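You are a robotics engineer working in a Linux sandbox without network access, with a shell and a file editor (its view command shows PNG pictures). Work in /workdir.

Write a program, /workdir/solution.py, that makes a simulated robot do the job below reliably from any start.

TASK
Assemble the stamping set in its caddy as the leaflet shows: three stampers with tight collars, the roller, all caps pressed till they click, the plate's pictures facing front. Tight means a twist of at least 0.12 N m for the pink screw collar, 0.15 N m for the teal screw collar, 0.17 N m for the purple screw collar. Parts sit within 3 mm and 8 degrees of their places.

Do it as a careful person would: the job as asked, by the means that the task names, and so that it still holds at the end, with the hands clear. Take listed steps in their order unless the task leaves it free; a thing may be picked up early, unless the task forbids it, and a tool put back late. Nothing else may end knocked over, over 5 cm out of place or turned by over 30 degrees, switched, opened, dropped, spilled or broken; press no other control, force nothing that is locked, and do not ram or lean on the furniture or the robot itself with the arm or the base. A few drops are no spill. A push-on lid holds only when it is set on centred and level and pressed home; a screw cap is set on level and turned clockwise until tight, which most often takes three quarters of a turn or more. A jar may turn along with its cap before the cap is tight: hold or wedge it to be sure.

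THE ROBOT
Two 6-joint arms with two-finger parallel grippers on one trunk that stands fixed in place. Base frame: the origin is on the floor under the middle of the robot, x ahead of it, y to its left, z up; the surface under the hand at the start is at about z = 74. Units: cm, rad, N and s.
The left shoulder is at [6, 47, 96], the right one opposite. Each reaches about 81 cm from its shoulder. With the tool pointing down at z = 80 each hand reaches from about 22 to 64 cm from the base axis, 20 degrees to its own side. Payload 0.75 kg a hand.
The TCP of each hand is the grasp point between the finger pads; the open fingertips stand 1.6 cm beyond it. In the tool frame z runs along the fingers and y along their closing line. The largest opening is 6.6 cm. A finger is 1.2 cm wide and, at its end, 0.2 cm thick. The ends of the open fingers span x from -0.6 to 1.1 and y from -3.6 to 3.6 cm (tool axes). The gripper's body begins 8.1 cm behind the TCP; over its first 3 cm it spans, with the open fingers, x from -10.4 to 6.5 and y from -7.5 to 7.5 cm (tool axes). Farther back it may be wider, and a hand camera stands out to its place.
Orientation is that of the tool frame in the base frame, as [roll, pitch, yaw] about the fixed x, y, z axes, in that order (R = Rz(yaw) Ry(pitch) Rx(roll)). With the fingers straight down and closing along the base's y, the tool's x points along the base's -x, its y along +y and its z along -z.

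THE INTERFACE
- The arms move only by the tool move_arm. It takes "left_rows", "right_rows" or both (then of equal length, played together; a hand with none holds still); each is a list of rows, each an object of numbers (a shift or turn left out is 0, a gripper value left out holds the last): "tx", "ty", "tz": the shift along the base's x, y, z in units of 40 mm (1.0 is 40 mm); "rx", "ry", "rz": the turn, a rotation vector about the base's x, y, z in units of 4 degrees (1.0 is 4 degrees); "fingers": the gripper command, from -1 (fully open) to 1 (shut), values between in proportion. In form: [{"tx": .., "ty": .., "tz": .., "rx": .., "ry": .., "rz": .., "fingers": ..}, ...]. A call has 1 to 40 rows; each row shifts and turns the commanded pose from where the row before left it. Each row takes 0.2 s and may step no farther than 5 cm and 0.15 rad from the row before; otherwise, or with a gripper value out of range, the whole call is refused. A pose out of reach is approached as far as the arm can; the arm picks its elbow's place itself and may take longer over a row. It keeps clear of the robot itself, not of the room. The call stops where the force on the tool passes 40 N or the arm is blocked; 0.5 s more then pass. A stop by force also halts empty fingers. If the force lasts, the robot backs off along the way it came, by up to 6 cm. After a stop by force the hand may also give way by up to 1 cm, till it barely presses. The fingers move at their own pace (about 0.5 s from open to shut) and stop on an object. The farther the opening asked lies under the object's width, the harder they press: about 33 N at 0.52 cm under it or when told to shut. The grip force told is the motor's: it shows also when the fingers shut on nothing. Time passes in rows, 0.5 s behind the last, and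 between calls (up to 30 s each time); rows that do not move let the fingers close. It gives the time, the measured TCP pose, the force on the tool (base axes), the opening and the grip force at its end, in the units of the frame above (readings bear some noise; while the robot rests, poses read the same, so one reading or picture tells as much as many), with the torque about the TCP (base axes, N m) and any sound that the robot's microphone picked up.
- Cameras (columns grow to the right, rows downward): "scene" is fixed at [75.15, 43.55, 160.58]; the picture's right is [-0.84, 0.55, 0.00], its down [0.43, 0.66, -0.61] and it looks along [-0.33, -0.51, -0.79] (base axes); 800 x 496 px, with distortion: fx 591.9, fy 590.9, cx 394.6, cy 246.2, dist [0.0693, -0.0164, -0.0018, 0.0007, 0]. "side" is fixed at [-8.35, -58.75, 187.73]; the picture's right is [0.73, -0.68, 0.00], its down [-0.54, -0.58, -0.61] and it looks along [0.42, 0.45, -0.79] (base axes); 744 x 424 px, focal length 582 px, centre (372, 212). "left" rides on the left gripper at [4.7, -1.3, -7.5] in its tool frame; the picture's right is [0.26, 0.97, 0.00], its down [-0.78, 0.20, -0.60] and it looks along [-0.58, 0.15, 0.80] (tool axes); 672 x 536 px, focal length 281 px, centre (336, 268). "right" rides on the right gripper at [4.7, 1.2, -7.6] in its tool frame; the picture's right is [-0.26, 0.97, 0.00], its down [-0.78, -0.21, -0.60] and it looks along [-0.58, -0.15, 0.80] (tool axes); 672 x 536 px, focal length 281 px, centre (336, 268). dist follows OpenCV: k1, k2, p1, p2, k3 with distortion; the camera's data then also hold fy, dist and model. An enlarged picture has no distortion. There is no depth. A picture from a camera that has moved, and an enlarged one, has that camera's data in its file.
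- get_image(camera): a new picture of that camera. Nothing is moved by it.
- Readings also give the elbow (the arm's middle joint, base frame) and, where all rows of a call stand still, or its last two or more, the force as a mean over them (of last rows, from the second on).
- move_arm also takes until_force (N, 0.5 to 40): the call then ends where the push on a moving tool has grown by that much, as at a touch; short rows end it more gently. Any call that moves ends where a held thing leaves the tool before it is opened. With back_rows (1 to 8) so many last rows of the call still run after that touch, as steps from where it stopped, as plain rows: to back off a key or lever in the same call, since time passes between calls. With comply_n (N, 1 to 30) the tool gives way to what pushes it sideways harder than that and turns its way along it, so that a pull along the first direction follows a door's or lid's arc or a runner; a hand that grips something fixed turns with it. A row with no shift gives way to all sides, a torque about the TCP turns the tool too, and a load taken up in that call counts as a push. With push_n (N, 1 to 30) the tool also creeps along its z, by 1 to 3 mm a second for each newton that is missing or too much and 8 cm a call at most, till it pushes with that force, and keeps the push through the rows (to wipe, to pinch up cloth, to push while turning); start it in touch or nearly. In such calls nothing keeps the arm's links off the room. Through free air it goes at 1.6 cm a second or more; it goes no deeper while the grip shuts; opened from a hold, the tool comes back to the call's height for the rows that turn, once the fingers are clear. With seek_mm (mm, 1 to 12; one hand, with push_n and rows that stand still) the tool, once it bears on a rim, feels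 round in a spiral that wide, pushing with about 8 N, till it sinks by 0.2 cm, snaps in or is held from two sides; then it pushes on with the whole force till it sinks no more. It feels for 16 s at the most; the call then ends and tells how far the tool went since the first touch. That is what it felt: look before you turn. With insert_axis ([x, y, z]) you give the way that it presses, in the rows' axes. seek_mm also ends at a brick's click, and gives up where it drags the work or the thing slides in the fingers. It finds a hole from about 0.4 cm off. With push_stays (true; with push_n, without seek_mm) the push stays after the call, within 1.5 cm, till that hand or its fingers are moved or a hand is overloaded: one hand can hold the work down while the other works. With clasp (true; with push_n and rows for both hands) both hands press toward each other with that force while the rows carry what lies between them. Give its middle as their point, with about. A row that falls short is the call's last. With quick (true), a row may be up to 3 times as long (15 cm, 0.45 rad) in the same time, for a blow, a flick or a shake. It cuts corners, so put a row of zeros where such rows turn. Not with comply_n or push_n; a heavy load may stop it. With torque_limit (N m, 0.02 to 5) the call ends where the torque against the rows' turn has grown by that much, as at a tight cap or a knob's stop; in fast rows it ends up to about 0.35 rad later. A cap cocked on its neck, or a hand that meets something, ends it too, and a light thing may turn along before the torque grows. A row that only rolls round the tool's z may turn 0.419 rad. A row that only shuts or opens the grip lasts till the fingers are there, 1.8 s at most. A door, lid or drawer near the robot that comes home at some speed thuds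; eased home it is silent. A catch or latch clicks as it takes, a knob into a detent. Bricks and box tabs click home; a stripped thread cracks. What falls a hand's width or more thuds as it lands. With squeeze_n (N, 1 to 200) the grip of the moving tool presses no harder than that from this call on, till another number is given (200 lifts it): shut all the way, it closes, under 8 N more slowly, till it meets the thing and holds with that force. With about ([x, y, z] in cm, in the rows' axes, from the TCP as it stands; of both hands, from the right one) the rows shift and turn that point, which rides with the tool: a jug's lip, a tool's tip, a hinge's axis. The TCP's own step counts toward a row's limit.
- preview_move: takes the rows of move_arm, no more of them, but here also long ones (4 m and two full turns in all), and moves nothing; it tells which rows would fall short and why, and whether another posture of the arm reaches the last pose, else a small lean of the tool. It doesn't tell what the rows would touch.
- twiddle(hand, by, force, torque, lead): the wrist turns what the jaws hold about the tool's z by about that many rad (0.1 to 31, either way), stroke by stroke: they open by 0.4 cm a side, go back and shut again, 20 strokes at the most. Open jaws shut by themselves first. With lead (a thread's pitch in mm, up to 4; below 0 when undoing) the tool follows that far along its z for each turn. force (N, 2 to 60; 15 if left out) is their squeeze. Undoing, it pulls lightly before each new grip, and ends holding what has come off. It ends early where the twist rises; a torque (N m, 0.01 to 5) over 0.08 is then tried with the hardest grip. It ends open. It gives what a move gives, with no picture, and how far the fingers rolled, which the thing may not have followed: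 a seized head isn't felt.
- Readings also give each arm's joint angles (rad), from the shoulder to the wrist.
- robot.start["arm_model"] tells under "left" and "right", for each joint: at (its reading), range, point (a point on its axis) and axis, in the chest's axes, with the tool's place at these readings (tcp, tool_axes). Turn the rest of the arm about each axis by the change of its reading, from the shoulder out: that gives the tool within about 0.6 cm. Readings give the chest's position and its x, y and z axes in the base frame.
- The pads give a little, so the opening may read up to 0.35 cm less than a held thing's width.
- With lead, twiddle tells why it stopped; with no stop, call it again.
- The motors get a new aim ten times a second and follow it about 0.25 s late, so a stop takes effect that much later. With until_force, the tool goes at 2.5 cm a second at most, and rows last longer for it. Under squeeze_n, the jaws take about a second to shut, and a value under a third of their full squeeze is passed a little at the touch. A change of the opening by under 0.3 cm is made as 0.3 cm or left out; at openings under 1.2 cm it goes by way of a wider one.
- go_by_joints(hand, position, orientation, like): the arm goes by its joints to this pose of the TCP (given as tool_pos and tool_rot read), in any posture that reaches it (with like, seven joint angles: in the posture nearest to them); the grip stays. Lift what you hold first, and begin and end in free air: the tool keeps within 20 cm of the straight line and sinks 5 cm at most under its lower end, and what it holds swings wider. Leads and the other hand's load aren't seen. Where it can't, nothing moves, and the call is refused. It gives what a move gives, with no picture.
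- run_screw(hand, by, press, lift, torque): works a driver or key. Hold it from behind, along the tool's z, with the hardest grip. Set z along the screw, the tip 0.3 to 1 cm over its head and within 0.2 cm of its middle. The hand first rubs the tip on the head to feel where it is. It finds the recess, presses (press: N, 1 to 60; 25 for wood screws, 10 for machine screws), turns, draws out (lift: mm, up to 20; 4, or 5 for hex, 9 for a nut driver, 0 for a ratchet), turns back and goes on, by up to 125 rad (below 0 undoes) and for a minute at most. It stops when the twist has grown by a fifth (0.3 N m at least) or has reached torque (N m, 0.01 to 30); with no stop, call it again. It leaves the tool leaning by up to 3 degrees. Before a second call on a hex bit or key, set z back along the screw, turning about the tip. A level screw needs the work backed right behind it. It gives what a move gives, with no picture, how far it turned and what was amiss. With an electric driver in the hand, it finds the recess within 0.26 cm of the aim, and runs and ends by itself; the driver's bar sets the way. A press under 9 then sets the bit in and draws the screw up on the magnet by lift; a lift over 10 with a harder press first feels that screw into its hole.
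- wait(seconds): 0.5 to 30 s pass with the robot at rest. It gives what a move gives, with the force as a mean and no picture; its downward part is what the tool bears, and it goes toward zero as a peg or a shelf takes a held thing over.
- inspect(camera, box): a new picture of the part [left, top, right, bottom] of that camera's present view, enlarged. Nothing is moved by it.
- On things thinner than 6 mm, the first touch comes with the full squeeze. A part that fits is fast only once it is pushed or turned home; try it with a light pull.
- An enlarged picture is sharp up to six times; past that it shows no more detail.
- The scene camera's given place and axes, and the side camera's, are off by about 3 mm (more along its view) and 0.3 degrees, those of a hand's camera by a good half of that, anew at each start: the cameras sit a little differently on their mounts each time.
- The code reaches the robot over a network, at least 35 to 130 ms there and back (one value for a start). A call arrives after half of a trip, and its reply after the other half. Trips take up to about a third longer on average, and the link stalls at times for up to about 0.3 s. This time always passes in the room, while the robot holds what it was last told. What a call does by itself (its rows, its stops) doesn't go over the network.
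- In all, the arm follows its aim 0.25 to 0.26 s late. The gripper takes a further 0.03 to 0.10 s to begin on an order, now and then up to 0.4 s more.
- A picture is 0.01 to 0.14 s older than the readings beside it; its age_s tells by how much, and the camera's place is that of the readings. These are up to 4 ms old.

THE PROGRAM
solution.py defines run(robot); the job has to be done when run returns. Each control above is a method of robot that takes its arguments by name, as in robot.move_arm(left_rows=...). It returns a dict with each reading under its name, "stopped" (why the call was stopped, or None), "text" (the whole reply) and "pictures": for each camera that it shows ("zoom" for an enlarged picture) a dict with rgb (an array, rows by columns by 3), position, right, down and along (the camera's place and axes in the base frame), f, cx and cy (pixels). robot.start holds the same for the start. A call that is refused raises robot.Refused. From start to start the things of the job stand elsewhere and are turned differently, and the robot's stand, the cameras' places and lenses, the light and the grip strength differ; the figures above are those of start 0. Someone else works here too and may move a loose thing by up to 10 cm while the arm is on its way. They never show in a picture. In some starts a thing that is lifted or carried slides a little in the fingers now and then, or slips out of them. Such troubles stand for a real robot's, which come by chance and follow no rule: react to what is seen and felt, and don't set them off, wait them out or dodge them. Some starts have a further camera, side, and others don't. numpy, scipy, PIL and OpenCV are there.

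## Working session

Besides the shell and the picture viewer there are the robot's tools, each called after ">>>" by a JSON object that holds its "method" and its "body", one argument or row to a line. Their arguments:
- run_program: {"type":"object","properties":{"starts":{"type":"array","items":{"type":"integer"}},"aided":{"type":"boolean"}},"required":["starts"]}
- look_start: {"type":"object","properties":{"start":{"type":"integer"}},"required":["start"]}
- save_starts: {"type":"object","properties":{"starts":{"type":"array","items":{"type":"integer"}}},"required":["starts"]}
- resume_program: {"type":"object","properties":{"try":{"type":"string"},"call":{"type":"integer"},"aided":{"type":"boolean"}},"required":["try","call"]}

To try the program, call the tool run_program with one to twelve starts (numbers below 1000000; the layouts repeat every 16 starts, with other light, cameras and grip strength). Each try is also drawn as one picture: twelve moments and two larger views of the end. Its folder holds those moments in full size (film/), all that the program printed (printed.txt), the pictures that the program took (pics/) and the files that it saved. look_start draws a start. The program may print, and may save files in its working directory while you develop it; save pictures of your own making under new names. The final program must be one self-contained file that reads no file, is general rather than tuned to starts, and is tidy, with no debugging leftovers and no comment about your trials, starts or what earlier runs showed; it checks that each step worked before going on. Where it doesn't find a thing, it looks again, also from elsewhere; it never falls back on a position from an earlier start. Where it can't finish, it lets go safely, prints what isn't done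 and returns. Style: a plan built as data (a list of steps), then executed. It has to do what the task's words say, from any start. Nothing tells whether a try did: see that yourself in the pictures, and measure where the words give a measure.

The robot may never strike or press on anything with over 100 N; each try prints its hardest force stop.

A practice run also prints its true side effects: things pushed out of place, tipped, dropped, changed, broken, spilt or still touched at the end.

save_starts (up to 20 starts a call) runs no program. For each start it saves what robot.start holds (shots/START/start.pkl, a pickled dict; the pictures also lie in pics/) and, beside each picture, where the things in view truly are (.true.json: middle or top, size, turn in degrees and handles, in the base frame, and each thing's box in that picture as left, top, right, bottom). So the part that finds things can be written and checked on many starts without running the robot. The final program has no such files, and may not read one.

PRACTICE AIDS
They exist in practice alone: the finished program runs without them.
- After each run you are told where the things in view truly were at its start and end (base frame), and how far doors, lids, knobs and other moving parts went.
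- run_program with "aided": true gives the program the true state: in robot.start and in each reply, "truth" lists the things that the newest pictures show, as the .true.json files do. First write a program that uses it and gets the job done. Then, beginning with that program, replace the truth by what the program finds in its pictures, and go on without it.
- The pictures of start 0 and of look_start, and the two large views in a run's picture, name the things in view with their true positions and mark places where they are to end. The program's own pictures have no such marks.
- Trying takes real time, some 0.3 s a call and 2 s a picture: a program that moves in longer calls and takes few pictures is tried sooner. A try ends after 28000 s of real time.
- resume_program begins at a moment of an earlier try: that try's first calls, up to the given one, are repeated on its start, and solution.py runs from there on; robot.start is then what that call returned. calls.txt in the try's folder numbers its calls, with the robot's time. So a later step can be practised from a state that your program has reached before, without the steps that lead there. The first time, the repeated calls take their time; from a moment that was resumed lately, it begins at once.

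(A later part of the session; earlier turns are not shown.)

>>> {"method": "run_program", "body": {
  "starts": [35,36,41,42,43,46],
  "aided": true
}}

```text
start 35: the program ran to its end; ended at 928 s after 605 calls; force stops 0; side effects: set collar medium is still touched; picture: runs/026_start35/film.png
truly, at the start (base frame, cm): pink stamper barrel middle [62.1, 22.0, 77.4], turned -79.0 degrees; small jelly head middle [47.8, 10.1, 76.0], turned 8.0 degrees; teal stamper barrel middle [55.6, 24.1, 77.4], turned 148.0 degrees; medium jelly head middle [44.3, 5.3, 76.0], turned 128.0 degrees; purple stamper barrel middle [35.5, 20.4, 77.4], turned 30.0 degrees; large jelly head middle [35.3, 13.6, 76.0], turned -4.0 degrees; roller handle middle [67.0, -34.7, 79.8], turned 60.0 degrees; refill roll middle [51.9, -33.0, 77.2], turned 138.0 degrees; winter picture plate middle [37.4, -16.5, 77.8], turned -90.0 degrees; pink screw collar middle [59.0, -26.0, 75.6], turned -90.0 degrees; pink dust cap middle [37.5, -32.7, 75.8], turned -93.0 degrees; teal screw collar middle [44.5, -34.5, 75.6], turned -90.0 degrees; teal dust cap middle [37.0, -1.2, 75.8], turned 89.0 degrees; purple screw collar middle [44.5, -26.2, 75.6], turned -90.0 degrees; purple dust cap middle [37.7, 5.0, 75.8], turned -90.0 degrees; yellow end cap middle [51.7, -26.2, 75.4], turned -90.0 degrees
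truly, at the end (base frame, cm): pink stamper barrel middle [62.1, 22.0, 77.4], turned -79.0 degrees; small jelly head middle [47.8, 10.1, 76.0], turned 8.0 degrees; teal stamper barrel middle [51.5, -3.0, 80.3], turned 89.0 degrees; medium jelly head middle [51.5, -3.0, 83.3], turned 133.0 degrees; purple stamper barrel middle [35.5, 20.4, 77.4], turned 30.0 degrees; large jelly head middle [35.3, 13.6, 76.0], turned -4.0 degrees; roller handle middle [67.0, -34.7, 79.8], turned 60.0 degrees; refill roll middle [51.9, -33.0, 77.2], turned 138.0 degrees; winter picture plate middle [37.5, -16.5, 77.8], turned -90.0 degrees; pink screw collar middle [59.0, -26.0, 75.6], turned -90.0 degrees; pink dust cap middle [37.5, -32.7, 75.8], turned -93.0 degrees; teal screw collar middle [51.5, -3.0, 83.5], turned -147.0 degrees; teal dust cap middle [37.0, -1.2, 75.8], turned 89.0 degrees; purple screw collar middle [44.5, -26.2, 75.6], turned -90.0 degrees; purple dust cap middle [37.7, 5.0, 75.8], turned -90.0 degrees; yellow end cap middle [51.7, -26.2, 75.4], turned -90.0 degrees
not parked right
done 8 of 23 calls 605 real 630 []

start 36: the program ran to its end; ended at 1039 s after 690 calls; force stops 2, the hardest at 40 N; side effects: set collar medium is still touched; picture: runs/026_start36/film.png
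truly, at the start (base frame, cm): pink stamper barrel middle [57.8, 14.1, 77.4], turned 91.0 degrees; small jelly head middle [53.3, 21.9, 76.0], turned -150.0 degrees; teal stamper barrel middle [63.1, -9.4, 77.4], turned 105.0 degrees; medium jelly head middle [47.3, 23.3, 76.0], turned 104.0 degrees; purple stamper barrel middle [36.2, 28.4, 77.4], turned 137.0 degrees; large jelly head middle [36.0, 21.0, 76.0], turned -167.0 degrees; roller handle middle [71.6, -29.0, 79.8], turned -120.0 degrees; refill roll middle [53.0, -31.1, 77.2], turned 72.0 degrees; winter picture plate middle [37.4, -11.5, 77.8], turned -90.0 degrees; pink screw collar middle [59.2, -19.7, 75.6], turned 77.0 degrees; pink dust cap middle [37.3, -29.5, 75.8], turned -90.0 degrees; teal screw collar middle [44.5, -29.5, 75.6], turned -90.0 degrees; teal dust cap middle [37.3, 1.0, 75.8], turned -90.0 degrees; purple screw collar middle [46.1, -20.7, 75.6], turned -94.0 degrees; purple dust cap middle [37.7, 10.0, 75.8], turned -90.0 degrees; yellow end cap middle [51.7, -21.2, 75.4], turned -90.0 degrees
truly, at the end (base frame, cm): pink stamper barrel middle [57.8, 14.1, 77.4], turned 91.0 degrees; small jelly head middle [58.5, 21.1, 76.0], turned -161.0 degrees; teal stamper barrel middle [50.8, 1.3, 81.4], turned 154.0 degrees; medium jelly head middle [50.8, 1.3, 84.4], turned -5.0 degrees; purple stamper barrel middle [36.2, 28.4, 77.4], turned 137.0 degrees; large jelly head middle [36.0, 21.0, 76.0], turned -167.0 degrees; roller handle middle [71.6, -29.0, 79.8], turned -120.0 degrees; refill roll middle [53.0, -31.1, 77.2], turned 72.0 degrees; winter picture plate middle [37.6, -11.5, 77.8], turned -90.0 degrees; pink screw collar middle [59.2, -19.7, 75.6], turned 77.0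 degrees; pink dust cap middle [37.3, -29.5, 75.8], turned -90.0 degrees; teal screw collar middle [50.8, 1.3, 84.6], turned 58.0 degrees; teal dust cap middle [37.3, 1.0, 75.8], turned -90.0 degrees; purple screw collar middle [46.1, -20.7, 75.6], turned -94.0 degrees; purple dust cap middle [37.7, 10.0, 75.8], turned -90.0 degrees; yellow end cap middle [51.7, -21.2, 75.4], turned -90.0 degrees
put the teal barrel: stopped in row 3 (right hand): the force on the tool passed its limit at 40 N (the readings are from after the stop); the commanded pose is now the measured one
not parked right
done 8 of 23 calls 690 real 728 ['1#255 stopped in row 3 (right hand): the force on the tool passed its limit ']

start 41: the program ran to its end; ended at 1091 s after 706 calls; force stops 0; side effects: set collar small is still touched; picture: runs/026_start41/film.png
truly, at the start (base frame, cm): pink stamper barrel middle [51.1, 17.3, 77.4], turned 67.0 degrees; small jelly head middle [30.0, -10.6, 76.0], turned -83.0 degrees; teal stamper barrel middle [62.3, 24.3, 76.6], turned -156.0 degrees; medium jelly head middle [28.0, 28.1, 75.2], turned 107.0 degrees; purple stamper barrel middle [37.6, 26.6, 77.0], turned 172.0 degrees; large jelly head middle [45.9, 17.8, 76.0], turned -168.0 degrees; roller handle middle [55.3, -45.0, 75.9], turned 171.0 degrees; refill roll middle [46.7, -34.2, 77.2], turned -90.0 degrees; winter picture plate middle [32.4, -16.5, 77.8], turned -90.0 degrees; pink screw collar middle [54.0, -26.0, 75.6], turned -90.0 degrees; pink dust cap middle [32.3, -34.5, 75.8], turned -90.0 degrees; teal screw collar middle [39.5, -34.5, 75.6], turned -90.0 degrees; teal dust cap middle [32.6, -5.0, 75.8], turned -176.0 degrees; purple screw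 collar middle [38.4, -24.2, 75.6], turned 102.0 degrees; purple dust cap middle [32.7, 5.0, 75.8], turned -90.0 degrees; yellow end cap middle [48.3, -24.7, 75.4], turned -52.0 degrees
truly, at the end (base frame, cm): pink stamper barrel middle [46.6, 3.3, 80.5], turned 90.0 degrees; small jelly head middle [46.6, 3.3, 83.5], turned -101.0 degrees; teal stamper barrel middle [62.3, 24.3, 76.6], turned -156.0 degrees; medium jelly head middle [28.0, 28.1, 75.2], turned 107.0 degrees; purple stamper barrel middle [37.6, 26.6, 77.0], turned 173.0 degrees; large jelly head middle [45.9, 17.8, 76.0], turned -168.0 degrees; roller handle middle [55.3, -45.0, 75.9], turned 171.0 degrees; refill roll middle [46.7, -34.2, 77.2], turned -90.0 degrees; winter picture plate middle [32.5, -16.5, 77.8], turned -90.0 degrees; pink screw collar middle [46.6, 3.2, 83.7], turned 4.0 degrees; pink dust cap middle [32.3, -34.5, 75.8], turned -90.0 degrees; teal screw collar middle [39.5, -34.5, 75.6], turned -90.0 degrees; teal dust cap middle [32.6, -5.0, 75.8], turned -176.0 degrees; purple screw collar middle [38.4, -24.2, 75.6], turned 102.0 degrees; purple dust cap middle [32.7, 5.0, 75.8], turned -90.0 degrees; yellow end cap middle [48.3, -24.7, 75.4], turned -52.0 degrees
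not parked right
done 10 of 23 calls 706 real 732 []

start 42: the program ran to its end; ended at 1079 s after 678 calls; force stops 0; side effects: set collar large is still touched; picture: runs/026_start42/film.png
truly, at the start (base frame, cm): pink stamper barrel middle [54.6, 23.8, 76.6], turned -31.0 degrees; small jelly head middle [27.6, 23.2, 76.0], turned -139.0 degrees; teal stamper barrel middle [58.7, 0.8, 75.6], turned -111.0 degrees; medium jelly head middle [42.0, 21.3, 76.0], turned 24.0 degrees; purple stamper barrel middle [28.3, 35.0, 76.0], turned 3.0 degrees; large jelly head middle [35.1, 15.6, 76.0], turned -171.0 degrees; roller handle middle [50.9, -26.4, 80.6], turned -65.0 degrees; refill roll middle [40.4, -30.8, 77.2], turned 106.0 degrees; winter picture plate middle [27.4, -11.5, 77.8], turned -90.0 degrees; pink screw collar middle [49.0, -21.0, 75.6], turned -90.0 degrees; pink dust cap middle [27.3, -29.5, 75.8], turned -90.0 degrees; teal screw collar middle [34.5, -29.5, 75.6], turned -90.0 degrees; teal dust cap middle [28.0, -4.6, 75.8], turned 23.0 degrees; purple screw collar middle [34.5, -21.2, 75.6], turned -90.0 degrees; purple dust cap middle [27.7, 10.0, 75.8], turned -90.0 degrees; yellow end cap middle [41.7, -21.2, 75.4], turned -90.0 degrees
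truly, at the end (base frame, cm): pink stamper barrel middle [54.6, 23.8, 76.6], turned -31.0 degrees; small jelly head middle [27.6, 23.2, 76.0], turned -139.0 degrees; teal stamper barrel middle [58.7, 0.8, 75.6], turned -111.0 degrees; medium jelly head middle [42.0, 21.3, 76.0], turned 24.0 degrees; purple stamper barrel middle [41.4, -5.3, 80.7], turned 90.0 degrees; large jelly head middle [41.3, -5.3, 83.7], turned 94.0 degrees; roller handle middle [50.9, -26.4, 80.6], turned -65.0 degrees; refill roll middle [40.4, -30.8, 77.2], turned 106.0 degrees; winter picture plate middle [27.5, -11.5, 77.8], turned -90.0 degrees; pink screw collar middle [49.0, -21.0, 75.6], turned -90.0 degrees; pink dust cap middle [27.3, -29.5, 75.8], turned -90.0 degrees; teal screw collar middle [34.5, -29.5, 75.6], turned -90.0 degrees; teal dust cap middle [28.0, -4.6, 75.8], turned 23.0 degrees; purple screw collar middle [41.4, -5.3, 83.9], turned 177.0 degrees; purple dust cap middle [27.7, 10.0, 75.8], turned -90.0 degrees; yellow end cap middle [41.7, -21.2, 75.4], turned -90.0 degrees
not parked right
done 6 of 23 calls 678 real 686 []

start 43: the program ran to its end; ended at 1745 s after 1025 calls; force stops 0; side effects: set collar large is still touched; picture: runs/026_start43/film.png
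truly, at the start (base frame, cm): pink stamper barrel middle [67.7, 21.6, 75.2], turned 94.0 degrees; small jelly head middle [41.4, 15.2, 76.0], turned -146.0 degrees; teal stamper barrel middle [68.3, 15.7, 75.6], turned -89.0 degrees; medium jelly head middle [38.6, 26.6, 76.0], turned 89.0 degrees; purple stamper barrel middle [46.9, 26.7, 77.4], turned 105.0 degrees; large jelly head middle [51.9, 18.9, 76.0], turned -11.0 degrees; roller handle middle [36.4, -19.6, 80.6], turned -10.0 degrees; refill roll middle [51.7, -29.2, 77.2], turned -90.0 degrees; winter picture plate middle [37.4, -11.5, 77.8], turned -90.0 degrees; pink screw collar middle [59.0, -21.0, 75.6], turned -90.0 degrees; pink dust cap middle [37.3, -29.5, 75.8], turned -90.0 degrees; teal screw collar middle [44.5, -29.5, 75.6], turned -90.0 degrees; teal dust cap middle [37.3, 1.0, 75.8], turned -90.0 degrees; purple screw collar middle [46.1, -21.1, 75.6], turned -3.0 degrees; purple dust cap middle [37.7, 10.0, 75.8], turned -90.0 degrees; yellow end cap middle [51.7, -21.2, 75.4], turned -90.0 degrees
truly, at the end (base frame, cm): pink stamper barrel middle [67.7, 21.6, 75.2], turned 94.0 degrees; small jelly head middle [41.4, 15.2, 76.0], turned -146.0 degrees; teal stamper barrel middle [68.3, 15.7, 75.6], turned -89.0 degrees; medium jelly head middle [38.6, 26.6, 76.0], turned 89.0 degrees; purple stamper barrel middle [51.7, -5.4, 80.5], turned -150.0 degrees; large jelly head middle [51.8, -5.3, 83.5], turned 26.0 degrees; roller handle middle [36.4, -19.6, 80.6], turned -10.0 degrees; refill roll middle [51.7, -29.2, 77.2], turned -90.0 degrees; winter picture plate middle [37.5, -11.5, 77.8], turned -90.0 degrees; pink screw collar middle [59.0, -21.0, 75.6], turned -90.0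 degrees; pink dust cap middle [37.3, -29.5, 75.8], turned -90.0 degrees; teal screw collar middle [44.5, -29.5, 75.6], turned -90.0 degrees; teal dust cap middle [37.3, 1.0, 75.8], turned -90.0 degrees; purple screw collar middle [51.7, -5.3, 83.7], turned 100.0 degrees; purple dust cap middle [37.7, 10.0, 75.8], turned -90.0 degrees; yellow end cap middle [51.7, -21.2, 75.4], turned -90.0 degrees
not parked right
done 6 of 23 calls 1025 real 1067 []

start 46: the program ran to its end; ended at 765 s after 516 calls; force stops 0; side effects: set collar medium is still touched; picture: runs/026_start46/film.png
truly, at the start (base frame, cm): pink stamper barrel middle [50.5, 21.3, 77.4], turned -94.0 degrees; small jelly head middle [33.9, 18.4, 76.0], turned -98.0 degrees; teal stamper barrel middle [58.2, -20.1, 77.4], turned -36.0 degrees; medium jelly head middle [46.1, 17.4, 76.0], turned 75.0 degrees; purple stamper barrel middle [30.1, 13.7, 77.4], turned -8.0 degrees; large jelly head middle [44.1, 23.1, 76.0], turned 37.0 degrees; roller handle middle [54.0, -34.5, 80.6], turned -90.0 degrees; refill roll middle [46.7, -34.2, 77.2], turned -90.0 degrees; winter picture plate middle [32.4, -16.5, 77.8], turned -90.0 degrees; pink screw collar middle [54.0, -26.0, 75.6], turned -90.0 degrees; pink dust cap middle [32.3, -34.5, 75.8], turned -90.0 degrees; teal screw collar middle [39.5, -34.5, 75.6], turned -90.0 degrees; teal dust cap middle [30.5, -4.2, 75.8], turned -42.0 degrees; purple screw collar middle [39.5, -26.2, 75.6], turned -90.0 degrees; purple dust cap middle [32.7, 5.0, 75.8], turned -90.0 degrees; yellow end cap middle [46.7, -26.2, 75.4], turned -90.0 degrees
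truly, at the end (base frame, cm): pink stamper barrel middle [50.5, 21.3, 77.4], turned -94.0 degrees; small jelly head middle [33.9, 18.4, 76.0], turned -97.0 degrees; teal stamper barrel middle [46.6, -3.3, 80.6], turned 29.0 degrees; medium jelly head middle [46.6, -3.4, 83.6], turned -5.0 degrees; purple stamper barrel middle [30.1, 13.7, 77.4], turned -8.0 degrees; large jelly head middle [44.1, 23.1, 76.0], turned 37.0 degrees; roller handle middle [54.0, -34.5, 80.6], turned -90.0 degrees; refill roll middle [46.7, -34.2, 77.2], turned -90.0 degrees; winter picture plate middle [32.4, -16.5, 77.8], turned -90.0 degrees; pink screw collar middle [54.0, -26.0, 75.6], turned -90.0 degrees; pink dust cap middle [32.3, -34.5, 75.8], turned -90.0 degrees; teal screw collar middle [46.6, -3.4, 83.8], turned 137.0 degrees; teal dust cap middle [30.5, -4.2, 75.8], turned -42.0 degrees; purple screw collar middle [39.5, -26.2, 75.6], turned -90.0 degrees; purple dust cap middle [32.7, 5.0, 75.8], turned -90.0 degrees; yellow end cap middle [46.7, -26.2, 75.4], turned -90.0 degrees
not parked right
done 8 of 23 calls 516 real 574 []
```

```bash
cd /workdir/runs; for s in 35 36 41 42 43 46; do grep -h "TRIAL.*collar" 026_start$s/log.txt | sed "s/TRIAL/$s/; s/truelag/tl/"; done | cut -c1-190; for n in plain helix rock push; do echo $n; for o in "-0.15 0.00" "0.00 0.00" "0.15 0.00" "-0.05 0.13"; do echo -n "  $o: "; cat 026_start*/log.txt | grep "TRIAL.*barrel $n $o" | awk '{printf "%s/t%s/a%s  ",$10,$12,substr($(NF-1),2)}'; echo; done; done
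```

```text
35 teal collar twist 0.20 0.00 lag -0.09 tl -0.25 tilt 2 | from 0.2 0.1 1.5 t1 to 0.2 0.0 0.1 t2 defl -0.09 -0.07  base t2 after t0 barrel 2.1 t0 jelly 2.0 t0 #605
36 teal collar helix 0.00 0.17 lag 0.04 tl 0.05 tilt 0 | from 0.0 0.2 1.5 t0 to 0.2 -0.0 0.4 t0 defl 0.08 -0.18  base t0 after t1 barrel 3.2 t1 jelly 3.2 t1 #690
41 pink collar twist 0.20 0.00 lag 0.60 tl 0.45 tilt 0 | from 0.2 -0.0 1.8 t0 to 0.5 -0.0 0.8 t0 defl 0.27 -0.05  base t4 after t1  #636
41 pink collar twist 0.00 0.00 lag 0.22 tl 0.05 tilt 0 | from 0.1 0.1 1.5 t0 to 0.1 -0.1 0.4 t0 defl 0.12 -0.10  base t1 after t1  #655
41 pink collar plain 0.20 0.00 lag 0.74 tl 0.65 tilt 1 | from 0.2 -0.0 1.5 t0 to 0.5 -0.0 1.0 t1 defl 0.30 -0.08  base t1 after t1  #692
41 pink collar helix 0.00 0.00 lag 0.01 tl -0.15 tilt 1 | from 0.1 0.0 1.5 t1 to 0.1 -0.1 0.2 t1 defl 0.03 -0.07  base t1 after t1 barrel 2.3 t1 jelly 2.2 t1 #706
42 purple collar plain 0.00 0.00 lag 0.47 tl 0.35 tilt 1 | from 0.0 -0.0 1.5 t0 to 0.0 0.2 0.7 t1 defl 0.09 0.14  base t1 after t2  #656
42 purple collar push 0.00 0.00 lag -0.14 tl -0.25 tilt 0 | from 0.0 0.0 1.5 t1 to -0.1 -0.1 0.1 t0 defl -0.01 -0.08  base t0 after t0 barrel 2.5 t0 jelly 2.5 t0 #678
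43 purple collar push -0.20 0.00 lag 0.32 tl 0.25 tilt 4 | from -0.3 0.1 1.6 t1 to -0.3 0.1 0.6 t4 defl -0.04 0.04  base t0 after t4  #812
43 purple collar late 0.00 0.17 lag 0.16 tl 0.05 tilt 1 | from -0.0 0.3 1.5 t1 to -0.1 0.1 0.4 t1 defl -0.02 -0.21  base t0 after t1  #872
43 purple collar plain -0.20 0.00 lag 0.52 tl 0.45 tilt 0 | from -0.2 -0.0 1.6 t1 to -0.1 0.0 0.8 t0 defl 0.15 -0.05  base t0 after t0  #900
43 purple collar helix 0.00 0.00 lag 0.47 tl 0.35 tilt 0 | from -0.0 0.1 1.5 t1 to 0.2 -0.1 0.7 t0 defl 0.19 -0.16  base t0 after t1  #947
43 purple collar plain 0.00 0.17 lag 0.46 tl 0.35 tilt 0 | from 0.0 0.1 1.6 t1 to 0.1 0.1 0.7 t0 defl 0.21 -0.11  base t1 after t1  #969
43 purple collar helix 0.20 0.00 lag -0.13 tl -0.15 tilt 2 | from 0.2 -0.2 1.6 t1 to 0.2 -0.1 0.2 t2 defl -0.00 -0.08  base t2 after t2 barrel 2.3 t2 jelly 2.2 t2 #1025
46 teal collar push 0.00 0.17 lag 0.48 tl 0.35 tilt 1 | from -0.1 0.2 1.6 t1 to -0.1 0.2 0.7 t1 defl -0.04 -0.02  base t0 after t1  #501
46 teal collar twist 0.00 0.00 lag -0.09 tl -0.25 tilt 1 | from -0.1 0.1 1.5 t1 to -0.2 -0.1 0.1 t1 defl -0.11 -0.09  base t1 after t2 barrel 2.4 t2 jelly 2.3 t2 #516
plain
  -0.15 0.00: 0.15/t2/a2  0.15/t3/a3  0.15/t2/a2  -0.05/t1/a2  0.15/t1/a1  0.15/t1/a1  
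  0.00 0.00: -0.15/t1/a1  -0.15/t2/a3  -0.05/t2/a1  0.05/t1/a1  0.05/t1/a1  0.05/t1/a2  
  0.15 0.00: -0.15/t1/a1  0.05/t2/a3  0.05/t2/a2  0.05/t2/a1  0.25/t2/a3  0.15/t1/a1  
  -0.05 0.13: 0.05/t0/a1  0.15/t2/a2  0.05/t2/a2  0.15/t1/a1  -0.05/t1/a1  0.15/t1/a1  
helix
  -0.15 0.00: -0.15/t0/a1  0.15/t2/a2  0.05/t1/a1  0.05/t1/a0  -0.05/t1/a1  0.05/t1/a1  
  0.00 0.00: 0.05/t1/a0  0.05/t2/a2  0.05/t2/a1  -0.35/t2/a2  0.25/t1/a1  0.05/t1/a0  
  0.15 0.00: 0.15/t1/a1  0.35/t1/a2  0.15/t1/a2  0.05/t2/a2  0.25/t2/a2  0.25/t1/a1  
  -0.05 0.13: -0.05/t1/a1  0.15/t2/a1  0.05/t1/a1  0.05/t1/a2  0.15/t1/a1  0.05/t1/a1  
rock
  -0.15 0.00: 0.05/t0/a0  0.35/t0/a1  0.15/t4/a4  0.05/t1/a1  0.15/t0/a0  0.15/t1/a1  
  0.00 0.00: -0.35/t1/a1  0.25/t2/a2  0.15/t2/a2  0.05/t2/a2  0.15/t1/a1  0.15/t1/a1  
  0.15 0.00: -0.15/t1/a2  0.05/t2/a2  -0.15/t1/a1  -0.25/t3/a2  0.35/t0/a0  0.15/t1/a0  
  -0.05 0.13: -0.05/t1/a1  -0.35/t2/a2  0.15/t2/a2  -0.25/t1/a2  -0.15/t1/a2  0.05/t2/a2  
push
  -0.15 0.00: 0.15/t1/a1  0.15/t3/a3  0.15/t2/a2  0.25/t5/a5  0.05/t1/a1  0.15/t2/a2  
  0.00 0.00: -0.55/t3/a3  0.35/t1/a1  0.05/t2/a2  0.05/t0/a0  -0.85/t3/a7  0.05/t1/a2  
  0.15 0.00: -0.55/t2/a2  -0.85/t5/a7  -0.25/t3/a4  0.15/t2/a2  0.05/t1/a1  -0.45/t2/a3  
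  -0.05 0.13: -0.55/t4/a4  0.35/t0/a0  -0.05/t2/a2  -0.55/t1/a1  -0.45/t1/a2  0.15/t2/a1  
```

```bash
cd /workdir; ls; wc -l src/*.py; cat src/70_work.py
```

```text
build.py
dev
pics
runs
shots
solution.py
src
start0
tmp
    99 src/10_geometry.py
   130 src/20_arm.py
   282 src/30_view.py
   159 src/35_caddy.py
   180 src/40_parts.py
   120 src/45_scene.py
   307 src/46_find.py
   228 src/50_hand.py
   233 src/55_planner.py
   220 src/60_rig.py
   459 src/70_work.py
  2417 total
# ---------------------------------------------------------------- the plan

@dataclass(frozen=True)
class Step:
    """What to do with a part of a unit; within a stage, the units may go in any order.

    The part's foot is to be at the seat, in the caddy's frame; it first meets its base (or the caddy)
    higher by entry. Twist is the least that counts as tight, in N m.
    """
    stage: int
    unit: str
    action: str
    part: str
    base: str = None
    seat: tuple = (0, 0, 0)
    entry: float = 0.0
    twist: float = 0.0


STAMPERS = {'purple': 0.17, 'teal': 0.15, 'pink': 0.12}
THREAD_PITCH, THREAD_LENGTH = 0.2, 0.55
PLAN = [
    *(Step(1, colour, 'put', f'{colour} barrel', None, (*SOCKETS[colour], -1.6), 1.6) for colour in STAMPERS),
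    *(Step(2, colour, 'put', f'{colour} jelly', f'{colour} barrel', (*SOCKETS[colour], 2.8), 0.8) for colour in STAMPERS),
    *(step for colour, twist in STAMPERS.items() for step in (
        Step(3, colour, 'put', f'{colour} collar', f'{colour} barrel', (*SOCKETS[colour], 2.8 + THREAD_LENGTH), 1.2),
        Step(3, colour, 'tighten', f'{colour} collar', f'{colour} barrel', (*SOCKETS[colour], 2.8), twist=twist))),
    *(step for colour in STAMPERS for step in (
        Step(4, colour, 'put', f'{colour} cap', f'{colour} collar', (*SOCKETS[colour], 4.08), 0.9),
        Step(4, colour, 'press', f'{colour} cap', f'{colour} collar', (*SOCKETS[colour], 3.91)))),
    Step(5, 'roller', 'put', 'handle', None, (*SOCKETS['yellow'], -2.0), 2.0),
    Step(6, 'roller', 'put', 'roll', 'handle', (*SOCKETS['yellow'], 3.9), 5.7),
    Step(6, 'roller', 'put', 'end cap', 'handle', (*SOCKETS['yellow'], 9.0), 0.6),
    Step(6, 'roller', 'press', 'end cap', 'handle', (*SOCKETS['yellow'], 8.9)),
    Step(7, 'plate', 'put', 'plate', None, (*SLOT_MIDDLE, -1.6), 1.6),
]
MOST_TRIES, FAR_AWAY = 6, 70.0
SQUEEZES = {'jelly': 15, 'cap': 20, 'roll': 20}
# The height over its seat from which a part that is let go settles by itself.
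SETTLES_FROM = {'jelly': 0.5, 'collar': 0.33, 'roll': 1.0}
# Where to aim, try by try: beyond the seat as the hand's camera sees it, to its left, and a barrel's spin.
AIMS = ((0.05, 0, 0), (0.19, 0, 0.07), (-0.09, 0, -0.07), (0.05, 0.15, 0.14), (0.05, -0.15, -0.14), (0.32, 0, 0))


# ---------------------------------------------------------------- the work

class Assembler(Rig):
    """Carries out the steps."""

    def __init__(self, robot):
        super().__init__(robot)
        self.done, self.tries = set(), Counter()
        self.turned, self.fast = {}, set()

    def stack(self, spot, but=None):
        return tuple(part for part in self.scene.standing([but]) if part.placed and norm((part.middle - spot)[:2]) < 2)

    def seat_of(self, step):
        return self.scene.caddy @ shift(step.seat)

    def seats_for(self, step):
        """The ways to set a part in. Far away, the plate is set in a little, leaning toward the robot, and slides home."""
        seat = self.seat_of(step)
        seats = [Place(seat, step.entry, self.stack(seat[:3, 3]), is_seat=True)]
        if step.part == 'plate':
            for lean, depth in ((2, 1.2), (5, 0.85), (9, 0.7)):
                pose = seat @ shift((step.entry - 0.3) * Z) @ turn(Y, -rad(lean)) @ shift((0.3 - depth) * Z)
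                seats.append(Place(pose, depth, value=0.4 * lean, is_seat=True))
        return seats

    def sits(self, step):
        """Whether a part, as last seen, is in its seat. One that was screwed or clicked on is not taken off again."""
        part, seat = self.scene.parts[step.part], self.seat_of(step)
        if part in self.fast or self.turned.get(part, 0) > np.pi:
            return part.shape.alike(seat, part.pose)
        off = part.middle - part.shape.middle_at(seat)
        return norm(off[:2]) < 0.45 and abs(off[2]) < 0.3 and angle_between(part.pose[:3, 2], Z) < rad(8)

    @staticmethod
    def grips(hand, grip):
        return -0.5 < hand.opening - grip.width < 0.35 and hand.opening > 0.04

    def check_grip(self, hand, grip):
        if not self.grips(hand, grip):
            raise Trouble(f'the fingers are {hand.opening:.1f} cm apart and do not hold the part')

    def let_go(self, hand, grip, rise):
        hand.relax()
        hand.set_fingers(opening_for(grip))
        hand.part = None
        hand.rise(rise)

    def approach(self, route):
        """Brings a hand over a loose part and measures it from there; gives the grasp."""
        part = route.part
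        for _ in range(5):
            grasp = route.choose_grasp()
            hand, seen = grasp.hand, part.pose
            self.travel(hand, lookout(grasp.tool, grasp.rise + 2))
            hand.set_fingers(opening_for(grasp.grip))
            self.locate(hand, part)
            if not part.shape.alike(seen, part.pose):
                continue
            grasp = route.choose_grasp()
            if grasp.hand is not hand or norm(twist_to(hand.pose, grasp.tool)[3:]) > 0.5:
                continue
            seen = part.pose
            hand.set_fingers(opening_for(grasp.grip))
            hand.land(shift(grasp.rise * Z) @ grasp.tool, tolerance=0.12, tries=2)
            self.locate(hand, part)
            if part.shape.alike(seen, part.pose):
                return replace(grasp, tool=part.shape.carry_along(grasp.tool, seen, part.pose))
            hand.rise(2.0)
        raise Trouble(f'the {part.name} looks different each time')

    def square_up(self, part, grasp):
        """Turns a lying part into line with the fingers by closing them on it."""
        hand, pivot = grasp.hand, apply(part.pose, grasp.grip.height * Z[None])[0]
        self.come_down(hand, grasp.tool, grasp.rise)
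        hand.set_fingers(0.0)
        hand.set_fingers(FULL_OPENING)
        hand.rise(grasp.rise)
        part.pose = shift(pivot) @ turn(Z, grasp.grip.skew) @ shift(-pivot) @ part.pose
        self.locate(hand, part)

    def pick(self, part, grasp, origin):
        """Takes up a part and measures how it sits in the fingers."""
        hand, grip = grasp.hand, grasp.grip
        self.come_down(hand, grasp.tool, grasp.rise)
        hand.set_fingers(0.0, SQUEEZES.get(part.shape.kind, FULL_SQUEEZE))
        self.check_grip(hand, grip)
        hold = inv(hand.pose) @ part.pose
        hand.part, hand.hold = part, shift(-(hold @ np.r_[0, grip.aside, grip.height, 1])[1] * Y) @ hold
        hand.bumped = False
        self.fast.discard(part)
        self.turned.pop(part, None)
        self.measure_held(hand, self.look(hand), grounded=True)
        hand.glide(shift((origin.entry + 2.0) * Z) @ hand.pose, 0.6)
        self.check_grip(hand, grip)
        self.measure_held(hand, self.look(hand))

    @staticmethod
    def come_down(hand, tool, rise):
        """Brings the open fingers down round a part."""
        hand.land(shift(rise * Z) @ tool, tolerance=0.12, tries=2)
        hand.glide(shift(0.5 * Z) @ tool, 0.6)
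        miss = apply(hand.pose, PAD[None])[0] - apply(tool, PAD[None])[0] - 0.5 * Z
        if miss[2] > 0.6:
            raise Trouble('the fingers have met something on the way down')
        hand.glide(shift(-miss) @ tool, 0.3)

    def stray(self, view, part, height):
        """How far a placed part's axis is off at this height; where the caddy shows, small readings are noise."""
        sighting = self.finder.fit_standing(view, part, part.pose)
        on_axis = np.r_[part.pose[:2, 3], height]
        off = (apply(sighting.pose @ inv(part.pose), on_axis[None])[0] - on_axis) * [1, 1, 0]
        return off * (sighting.support > 0.45) * (ramp(norm(off), 0.2, 0.45) if view.registered else 1.0)

    def line_up(self, hand, place, aim, base):
        """Holds the part just over its place, as the hand's camera sees both; gives the goal, or None if it is not reached."""
        for attempt in range(6):
            view = self.look(hand)
            self.measure_held(hand, view)
            goal = shift(self.stray(view, base, aim[2, 3])) @ aim if base else aim
            over = shift((place.entry + 0.4) * Z) @ goal
            error = twist_to(over, hand.part.pose)
            loosely = 1 + 0.3 * attempt if place.entry else 5
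            if attempt and norm(error[:2]) < 0.06 * loosely and abs(error[2]) < 0.2 * loosely and norm(error[3:]) < 0.03 * loosely:
                return goal
            if attempt < 5:
                hand.land(over @ inv(hand.hold), hand.hold[:3, 3], tolerance=0.05 if place.entry else 0.3)
        return goal if norm(error[:2]) < 0.4 or not place.entry else None

    @staticmethod
    def height_over(hand, goal):
        return (hand.pose @ hand.hold)[2, 3] - goal[2, 3]

    def lower(self, hand, goal, patience):
        """Lowers the held part in small steps till the hand lags, as it does when the part meets something."""
        tool = goal @ inv(hand.hold)
        height = hand.pose_at(hand.intent)[2, 3] - tool[2, 3]
        stride = 0.15 if hand.part.shape.height < 3 else 0.25
        lags = [self.height_over(hand, goal) - height]
        while height > -0.3 and lags[-1] - min(lags[-4:]) < patience * stride:
            height -= stride
            hand.glide(shift(height * Z) @ tool, 0.3)
            lags.append(self.height_over(hand, goal) - height)
        return self.height_over(hand, goal)

    def set_down(self, route, step, grasp, places):
        """Sets the held part in the best of these places, aiming a little differently each time that it is held up."""
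        hand, part = grasp.hand, route.part
        for attempt, (beyond, left, spin) in enumerate(AIMS):
            self.check_grip(hand, grasp.grip)
            place, goal = route.choose_place(hand, grasp.grip, places)
            if place is None:
                place, goal = places[-1], grasp.tool @ hand.hold
            tool = goal @ inv(hand.hold)
            self.travel(hand, shift((place.entry + 2.0) * Z) @ tool)
            ahead = unit((tool[:3, :3] @ (PAD - hand.model.mount[:3, 3])) * [1, 1, 0])
            aim = nudge(goal, np.r_[beyond * ahead + left * np.cross(Z, ahead), spin * Z * (part.shape.kind == 'barrel')])
            goal = self.line_up(hand, place, aim, self.scene.parts.get(step.base) if place.is_seat else None)
            if goal is not None:
                height = self.lower(hand, goal, 1.1 + 0.15 * attempt)
                if height < SETTLES_FROM.get(part.shape.kind, 0.3) or not place.entry:
                    return place
                hand.bumped = True
                hand.relax()
                hand.glide(shift((place.entry + 1.5 - height) * Z) @ hand.pose, 0.6)
            self.measure_held(hand, self.look(hand))
        raise Trouble(f'the {part.name} does not go in')

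    def deliver(self, route, step, grasp, origin):
        """Sets the held part in its seat, or down for another grasp; if that fails, back where it came from."""
        hand, part = grasp.hand, route.part
        try:
            place = self.set_down(route, step, grasp, route.places + [origin])
        except Trouble:
            if self.grips(hand, grasp.grip):
                hand.rise(2.0)
                self.set_down(route, step, grasp, [origin])
            raise
        part.pose, part.placed = hand.pose @ hand.hold, place.is_seat
        if place.is_seat and part.shape.kind == 'collar':
            self.start_thread(hand, part)
        self.let_go(hand, grasp.grip, route.rise(place, grasp.grip))

    def put(self, step):
        part = self.scene.parts[step.part]
        if part.placed:
            return
        if part.pose is None:
            raise Trouble(f'the {part.name} is not to be seen')
        route = Route(self.scene, self.hands, part, self.seats_for(step))
        for _ in range(7):
            grasp, heard = self.approach(route), len(self.link.sounds)
            if self.sits(step):
                return self.count_as_placed(step)
            if abs(grasp.grip.skew) > rad(12):
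                self.square_up(part, grasp)
                continue
            origin = route.origin()
            self.pick(part, grasp, origin)
            part.expect_at(self.seat_of(step))
            self.deliver(route, step, grasp, origin)
            if part.placed:
                if part.shape.kind == 'cap' and self.clicked(heard):
                    self.fast.add(part)
                return self.check_seated(grasp.hand, step)
        raise Trouble(f'the {part.name} could not be brought to its place')

    def clicked(self, since):
        return any('snap' in sound for sound in self.link.sounds[since:])

    def count_as_placed(self, step):
        part = self.scene.parts[step.part]
        part.pose, part.placed = make_pose(self.seat_of(step)[:3, 3], set_upright(part.pose)), True

    def check_seated(self, hand, step):
        """Looks whether a part stands in its seat."""
        part = self.scene.parts[step.part]
        self.count_as_placed(step)
        hand.glide(hand.pose_at(hand.intent) @ shift(-1.0 * Z))
        sighting = self.finder.fit_berthed(self.look(hand), part, part.pose)
        if max(sighting.score, sighting.support) < LEAST_SCORE:
            raise Trouble(f'the {part.name} does not show in its place')
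        if sighting.support > 0.45:
            part.pose = sighting.pose
        if not self.sits(step):
            self.undo(part)
            raise Trouble(f'the {part.name} does not sit right')
        self.count_as_placed(step)

    def turn_about(self, hand, start, axis, angles):
        """Turns the hand clockwise from its start pose about the vertical through the axis, following the thread."""
        screwing = shift(axis - THREAD_PITCH * angles[:, None] / (2 * np.pi) * Z) @ turn(Z, -angles) @ shift(-axis)
        hand.follow(hand.joints_for(screwing @ start), 2.0, 0.1, push=2)

    def start_thread(self, hand, collar):
        """Gives a collar that has just been set on its first turn, as far as the hand has room."""
        start, axis = hand.pose, collar.pose[:3, 3]
        angles = rad(np.arange(5, 61, 5))
        tools = shift(axis) @ turn(Z, -angles) @ shift(-axis) @ start
        costs = station_cost(self.scene, hand, tools, hand.opening + FINGER_ROOM, 3.0, self.stack(axis))
        angles = angles[np.isfinite(np.cumsum(costs))]
        hand.part, self.turned[collar] = None, 0.0
        if len(angles):
            self.turn_about(hand, start, axis, angles)
            self.turned[collar] = angles[-1]

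    @staticmethod
    def resistance(hand):
        """The twist, in N m, that works against a clockwise turn."""
        return -hand.reading('moment') @ hand.pose[:3, 2]

    def stroke(self, hand, collar, axis, sweep, target):
        """Turns a gripped collar by up to the sweep, the slower the nearer the thread's end; tells whether it is tight."""
        start, angle, firm = hand.pose, 0.0, 0.0
        while angle < sweep - 0.01:
            turns = self.turned[collar] / (2 * np.pi)
            step = min(rad(3 if firm else 45 if turns < 2.2 else 15 if turns < 2.8 else 7.5), sweep - angle)
            self.turn_about(hand, start, axis, np.linspace(angle, angle + step, 7)[1:])
            angle, self.turned[collar] = angle + step, self.turned[collar] + step
            resistance = self.resistance(hand)
            if resistance > target + (0.0 if firm else 0.15):
                return True
            firm = firm + step if resistance > 0.11 else 0.0
            if firm > rad(35) and resistance > 0.7 * target:
                return True
        return False

    def tighten(self, step):
        collar = self.scene.parts[step.part]
        if collar in self.fast:
            return
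        self.turned.setdefault(collar, 0.0)
        grip, stack = Grip(0.7, 2 * collar.shape.radius), self.stack(collar.middle)
        axis = self.seat_of(step)[:3, 3]
        hand, first, sweep = choose_stroke(self.scene, self.hands, axis + (grip.height + 0.2) * Z, opening_for(grip), stack)
        self.travel(hand, lookout(first, 4.5))
        hand.set_fingers(opening_for(grip))
        self.look(hand)
        hand.land(shift(2.5 * Z) @ first, tolerance=0.12, tries=2)
        centring = self.stray(self.look(hand), collar, axis[2])
        axis, first = axis + centring, shift(centring - 0.2 * Z) @ first
        for count in itertools.count():
            left = max(THREAD_LENGTH - THREAD_PITCH * self.turned[collar] / (2 * np.pi), 0)
            tool = shift(left * Z) @ first
            if count:
                back = shift(axis) @ turn(Z, np.linspace(-sweep, 0, 13)[1:]) @ shift(-axis) @ tool
                hand.follow(hand.joints_for(back))
            else:
                hand.glide(tool, 0.6)
            hand.restate()
            clockwise = np.r_[np.cross(-Z, tool[:3, 3] - axis), -Z] * rad(5)
            hand.land(tool, tolerance=0.15, tries=2, onward=clockwise)
            hand.set_fingers(0.0)
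            self.check_grip(hand, grip)
            tight = self.stroke(hand, collar, axis, sweep, 2 * step.twist + 0.05)
            hand.relax()
            hand.set_fingers(opening_for(grip))
            collar.pose = make_pose(axis + left * Z, collar.pose[:3, :3])
            if tight:
                self.fast.add(collar)
                break
            if self.turned[collar] > 5 * 2 * np.pi:
                raise Trouble(f'the {collar.name} does not come tight')
        hand.rise(3.0)
        self.check_seated(hand, step)

    def press(self, step):
        cap = self.scene.parts[step.part]
        if cap in self.fast:
            return
        top = apply(cap.pose, cap.shape.height * Z[None])[0]
        hand, tool = choose_press(self.scene, self.hands, top, self.stack(top))
        self.travel(hand, lookout(tool, 4.0))
        hand.set_fingers(0.0)
        self.look(hand)
        hand.land(shift(0.6 * Z) @ tool, FINGERTIP, tolerance=0.1, tries=3)
        hand.glide(shift(-0.15 * Z) @ tool, 0.3)
        heard = len(self.link.sounds)
        for force in (8, 14, 19, 24, 28, 32):
            hand.follow([hand.intent], 0.5, push=force)
            if self.clicked(heard):
                self.fast.add(cap)
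                break
        hand.follow([hand.intent], 0.8)
        hand.rise(2.5)
        hand.set_fingers(FULL_OPENING)
        self.check_seated(hand, step)
        if cap not in self.fast:
            raise Trouble(f'the {cap.name} did not click')

    def undo(self, part):
        """Counts a part as loose again, and the steps with it and those that build on it as open."""
        first = next(step for step in PLAN if step.part == part.name)
        for step in PLAN[PLAN.index(first):]:
            if step.unit == first.unit:
                self.done.discard(step)
                self.scene.parts[step.part].placed = False

    def back_off(self):
        """Opens the fingers and takes the hands clear."""
        for hand in self.hands:
            if hand.parked:
                continue
            if hand.part:
                hand.part.pose, hand.part = hand.pose @ hand.hold, None
            hand.relax()
            hand.set_fingers(min(hand.opening + FINGER_ROOM, FULL_OPENING))
            hand.rise(5.0)
            self.park(hand)

    def review(self):
        """Finds the loose parts anew. A placed part that does not show counts as loose only if it is found elsewhere."""
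        groups, missing = self.overview(), {}
        for name in dict.fromkeys(step.unit for step in PLAN):
            parts = [self.scene.parts[step.part] for step in PLAN if step.unit == name and step.action == 'put']
            for part in reversed([part for part in parts if part.placed]):
                if self.finder.judge(sum(groups, []), part) > 0.3:
                    break
                missing[part], part.placed = part.pose, False
                part.expect_at(part.pose)
        self.survey(groups)
        strays = [part for part, pose in missing.items() if part.score > FAIR_SCORE and not part.shape.alike(pose, part.pose)]
        for part, pose in missing.items():
            if part not in strays:
                part.pose, part.placed = pose, True
        for part in strays:
            self.undo(part)

    def next_step(self):
        """The open step to take now: one that has failed waits for the others, and parts far away are fetched first."""
        def urgency(step):
            part = self.scene.parts[step.part]
            far = part.pose is not None and min(norm(part.middle - hand.model.shoulder) for hand in self.hands) > FAR_AWAY
            return step.stage, self.tries[step], step.action == 'put', not far

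        firsts = {}
        for step in PLAN:
            if step not in self.done:
                firsts.setdefault(step.unit, step)
        return min((step for step in firsts.values() if self.tries[step] < MOST_TRIES), key=urgency, default=None)

    def assemble(self):
        self.prepare()
        while step := self.next_step():
            self.tries[step] += 1
            try:
                getattr(self, step.action)(step)
                self.done.add(step)
                if self.next_step():
                    continue
            except SETBACKS as trouble:
                print(f'{step.action} the {step.part}: {trouble}')
            for recovery in (self.back_off, self.review):
                insist(recovery)


def insist(action):
    """Tries an action up to three times."""
    for _ in range(2):
        try:
            return action()
        except SETBACKS as trouble:
            print(trouble)
    return action()


def run(robot):
    assembler = Assembler(robot)
    try:
        assembler.assemble()
    except SETBACKS as trouble:
        print(f'giving up: {trouble}')
    for step in PLAN:
        if step not in assembler.done:
            print(f'not done: {step.action} the {step.part}')
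```

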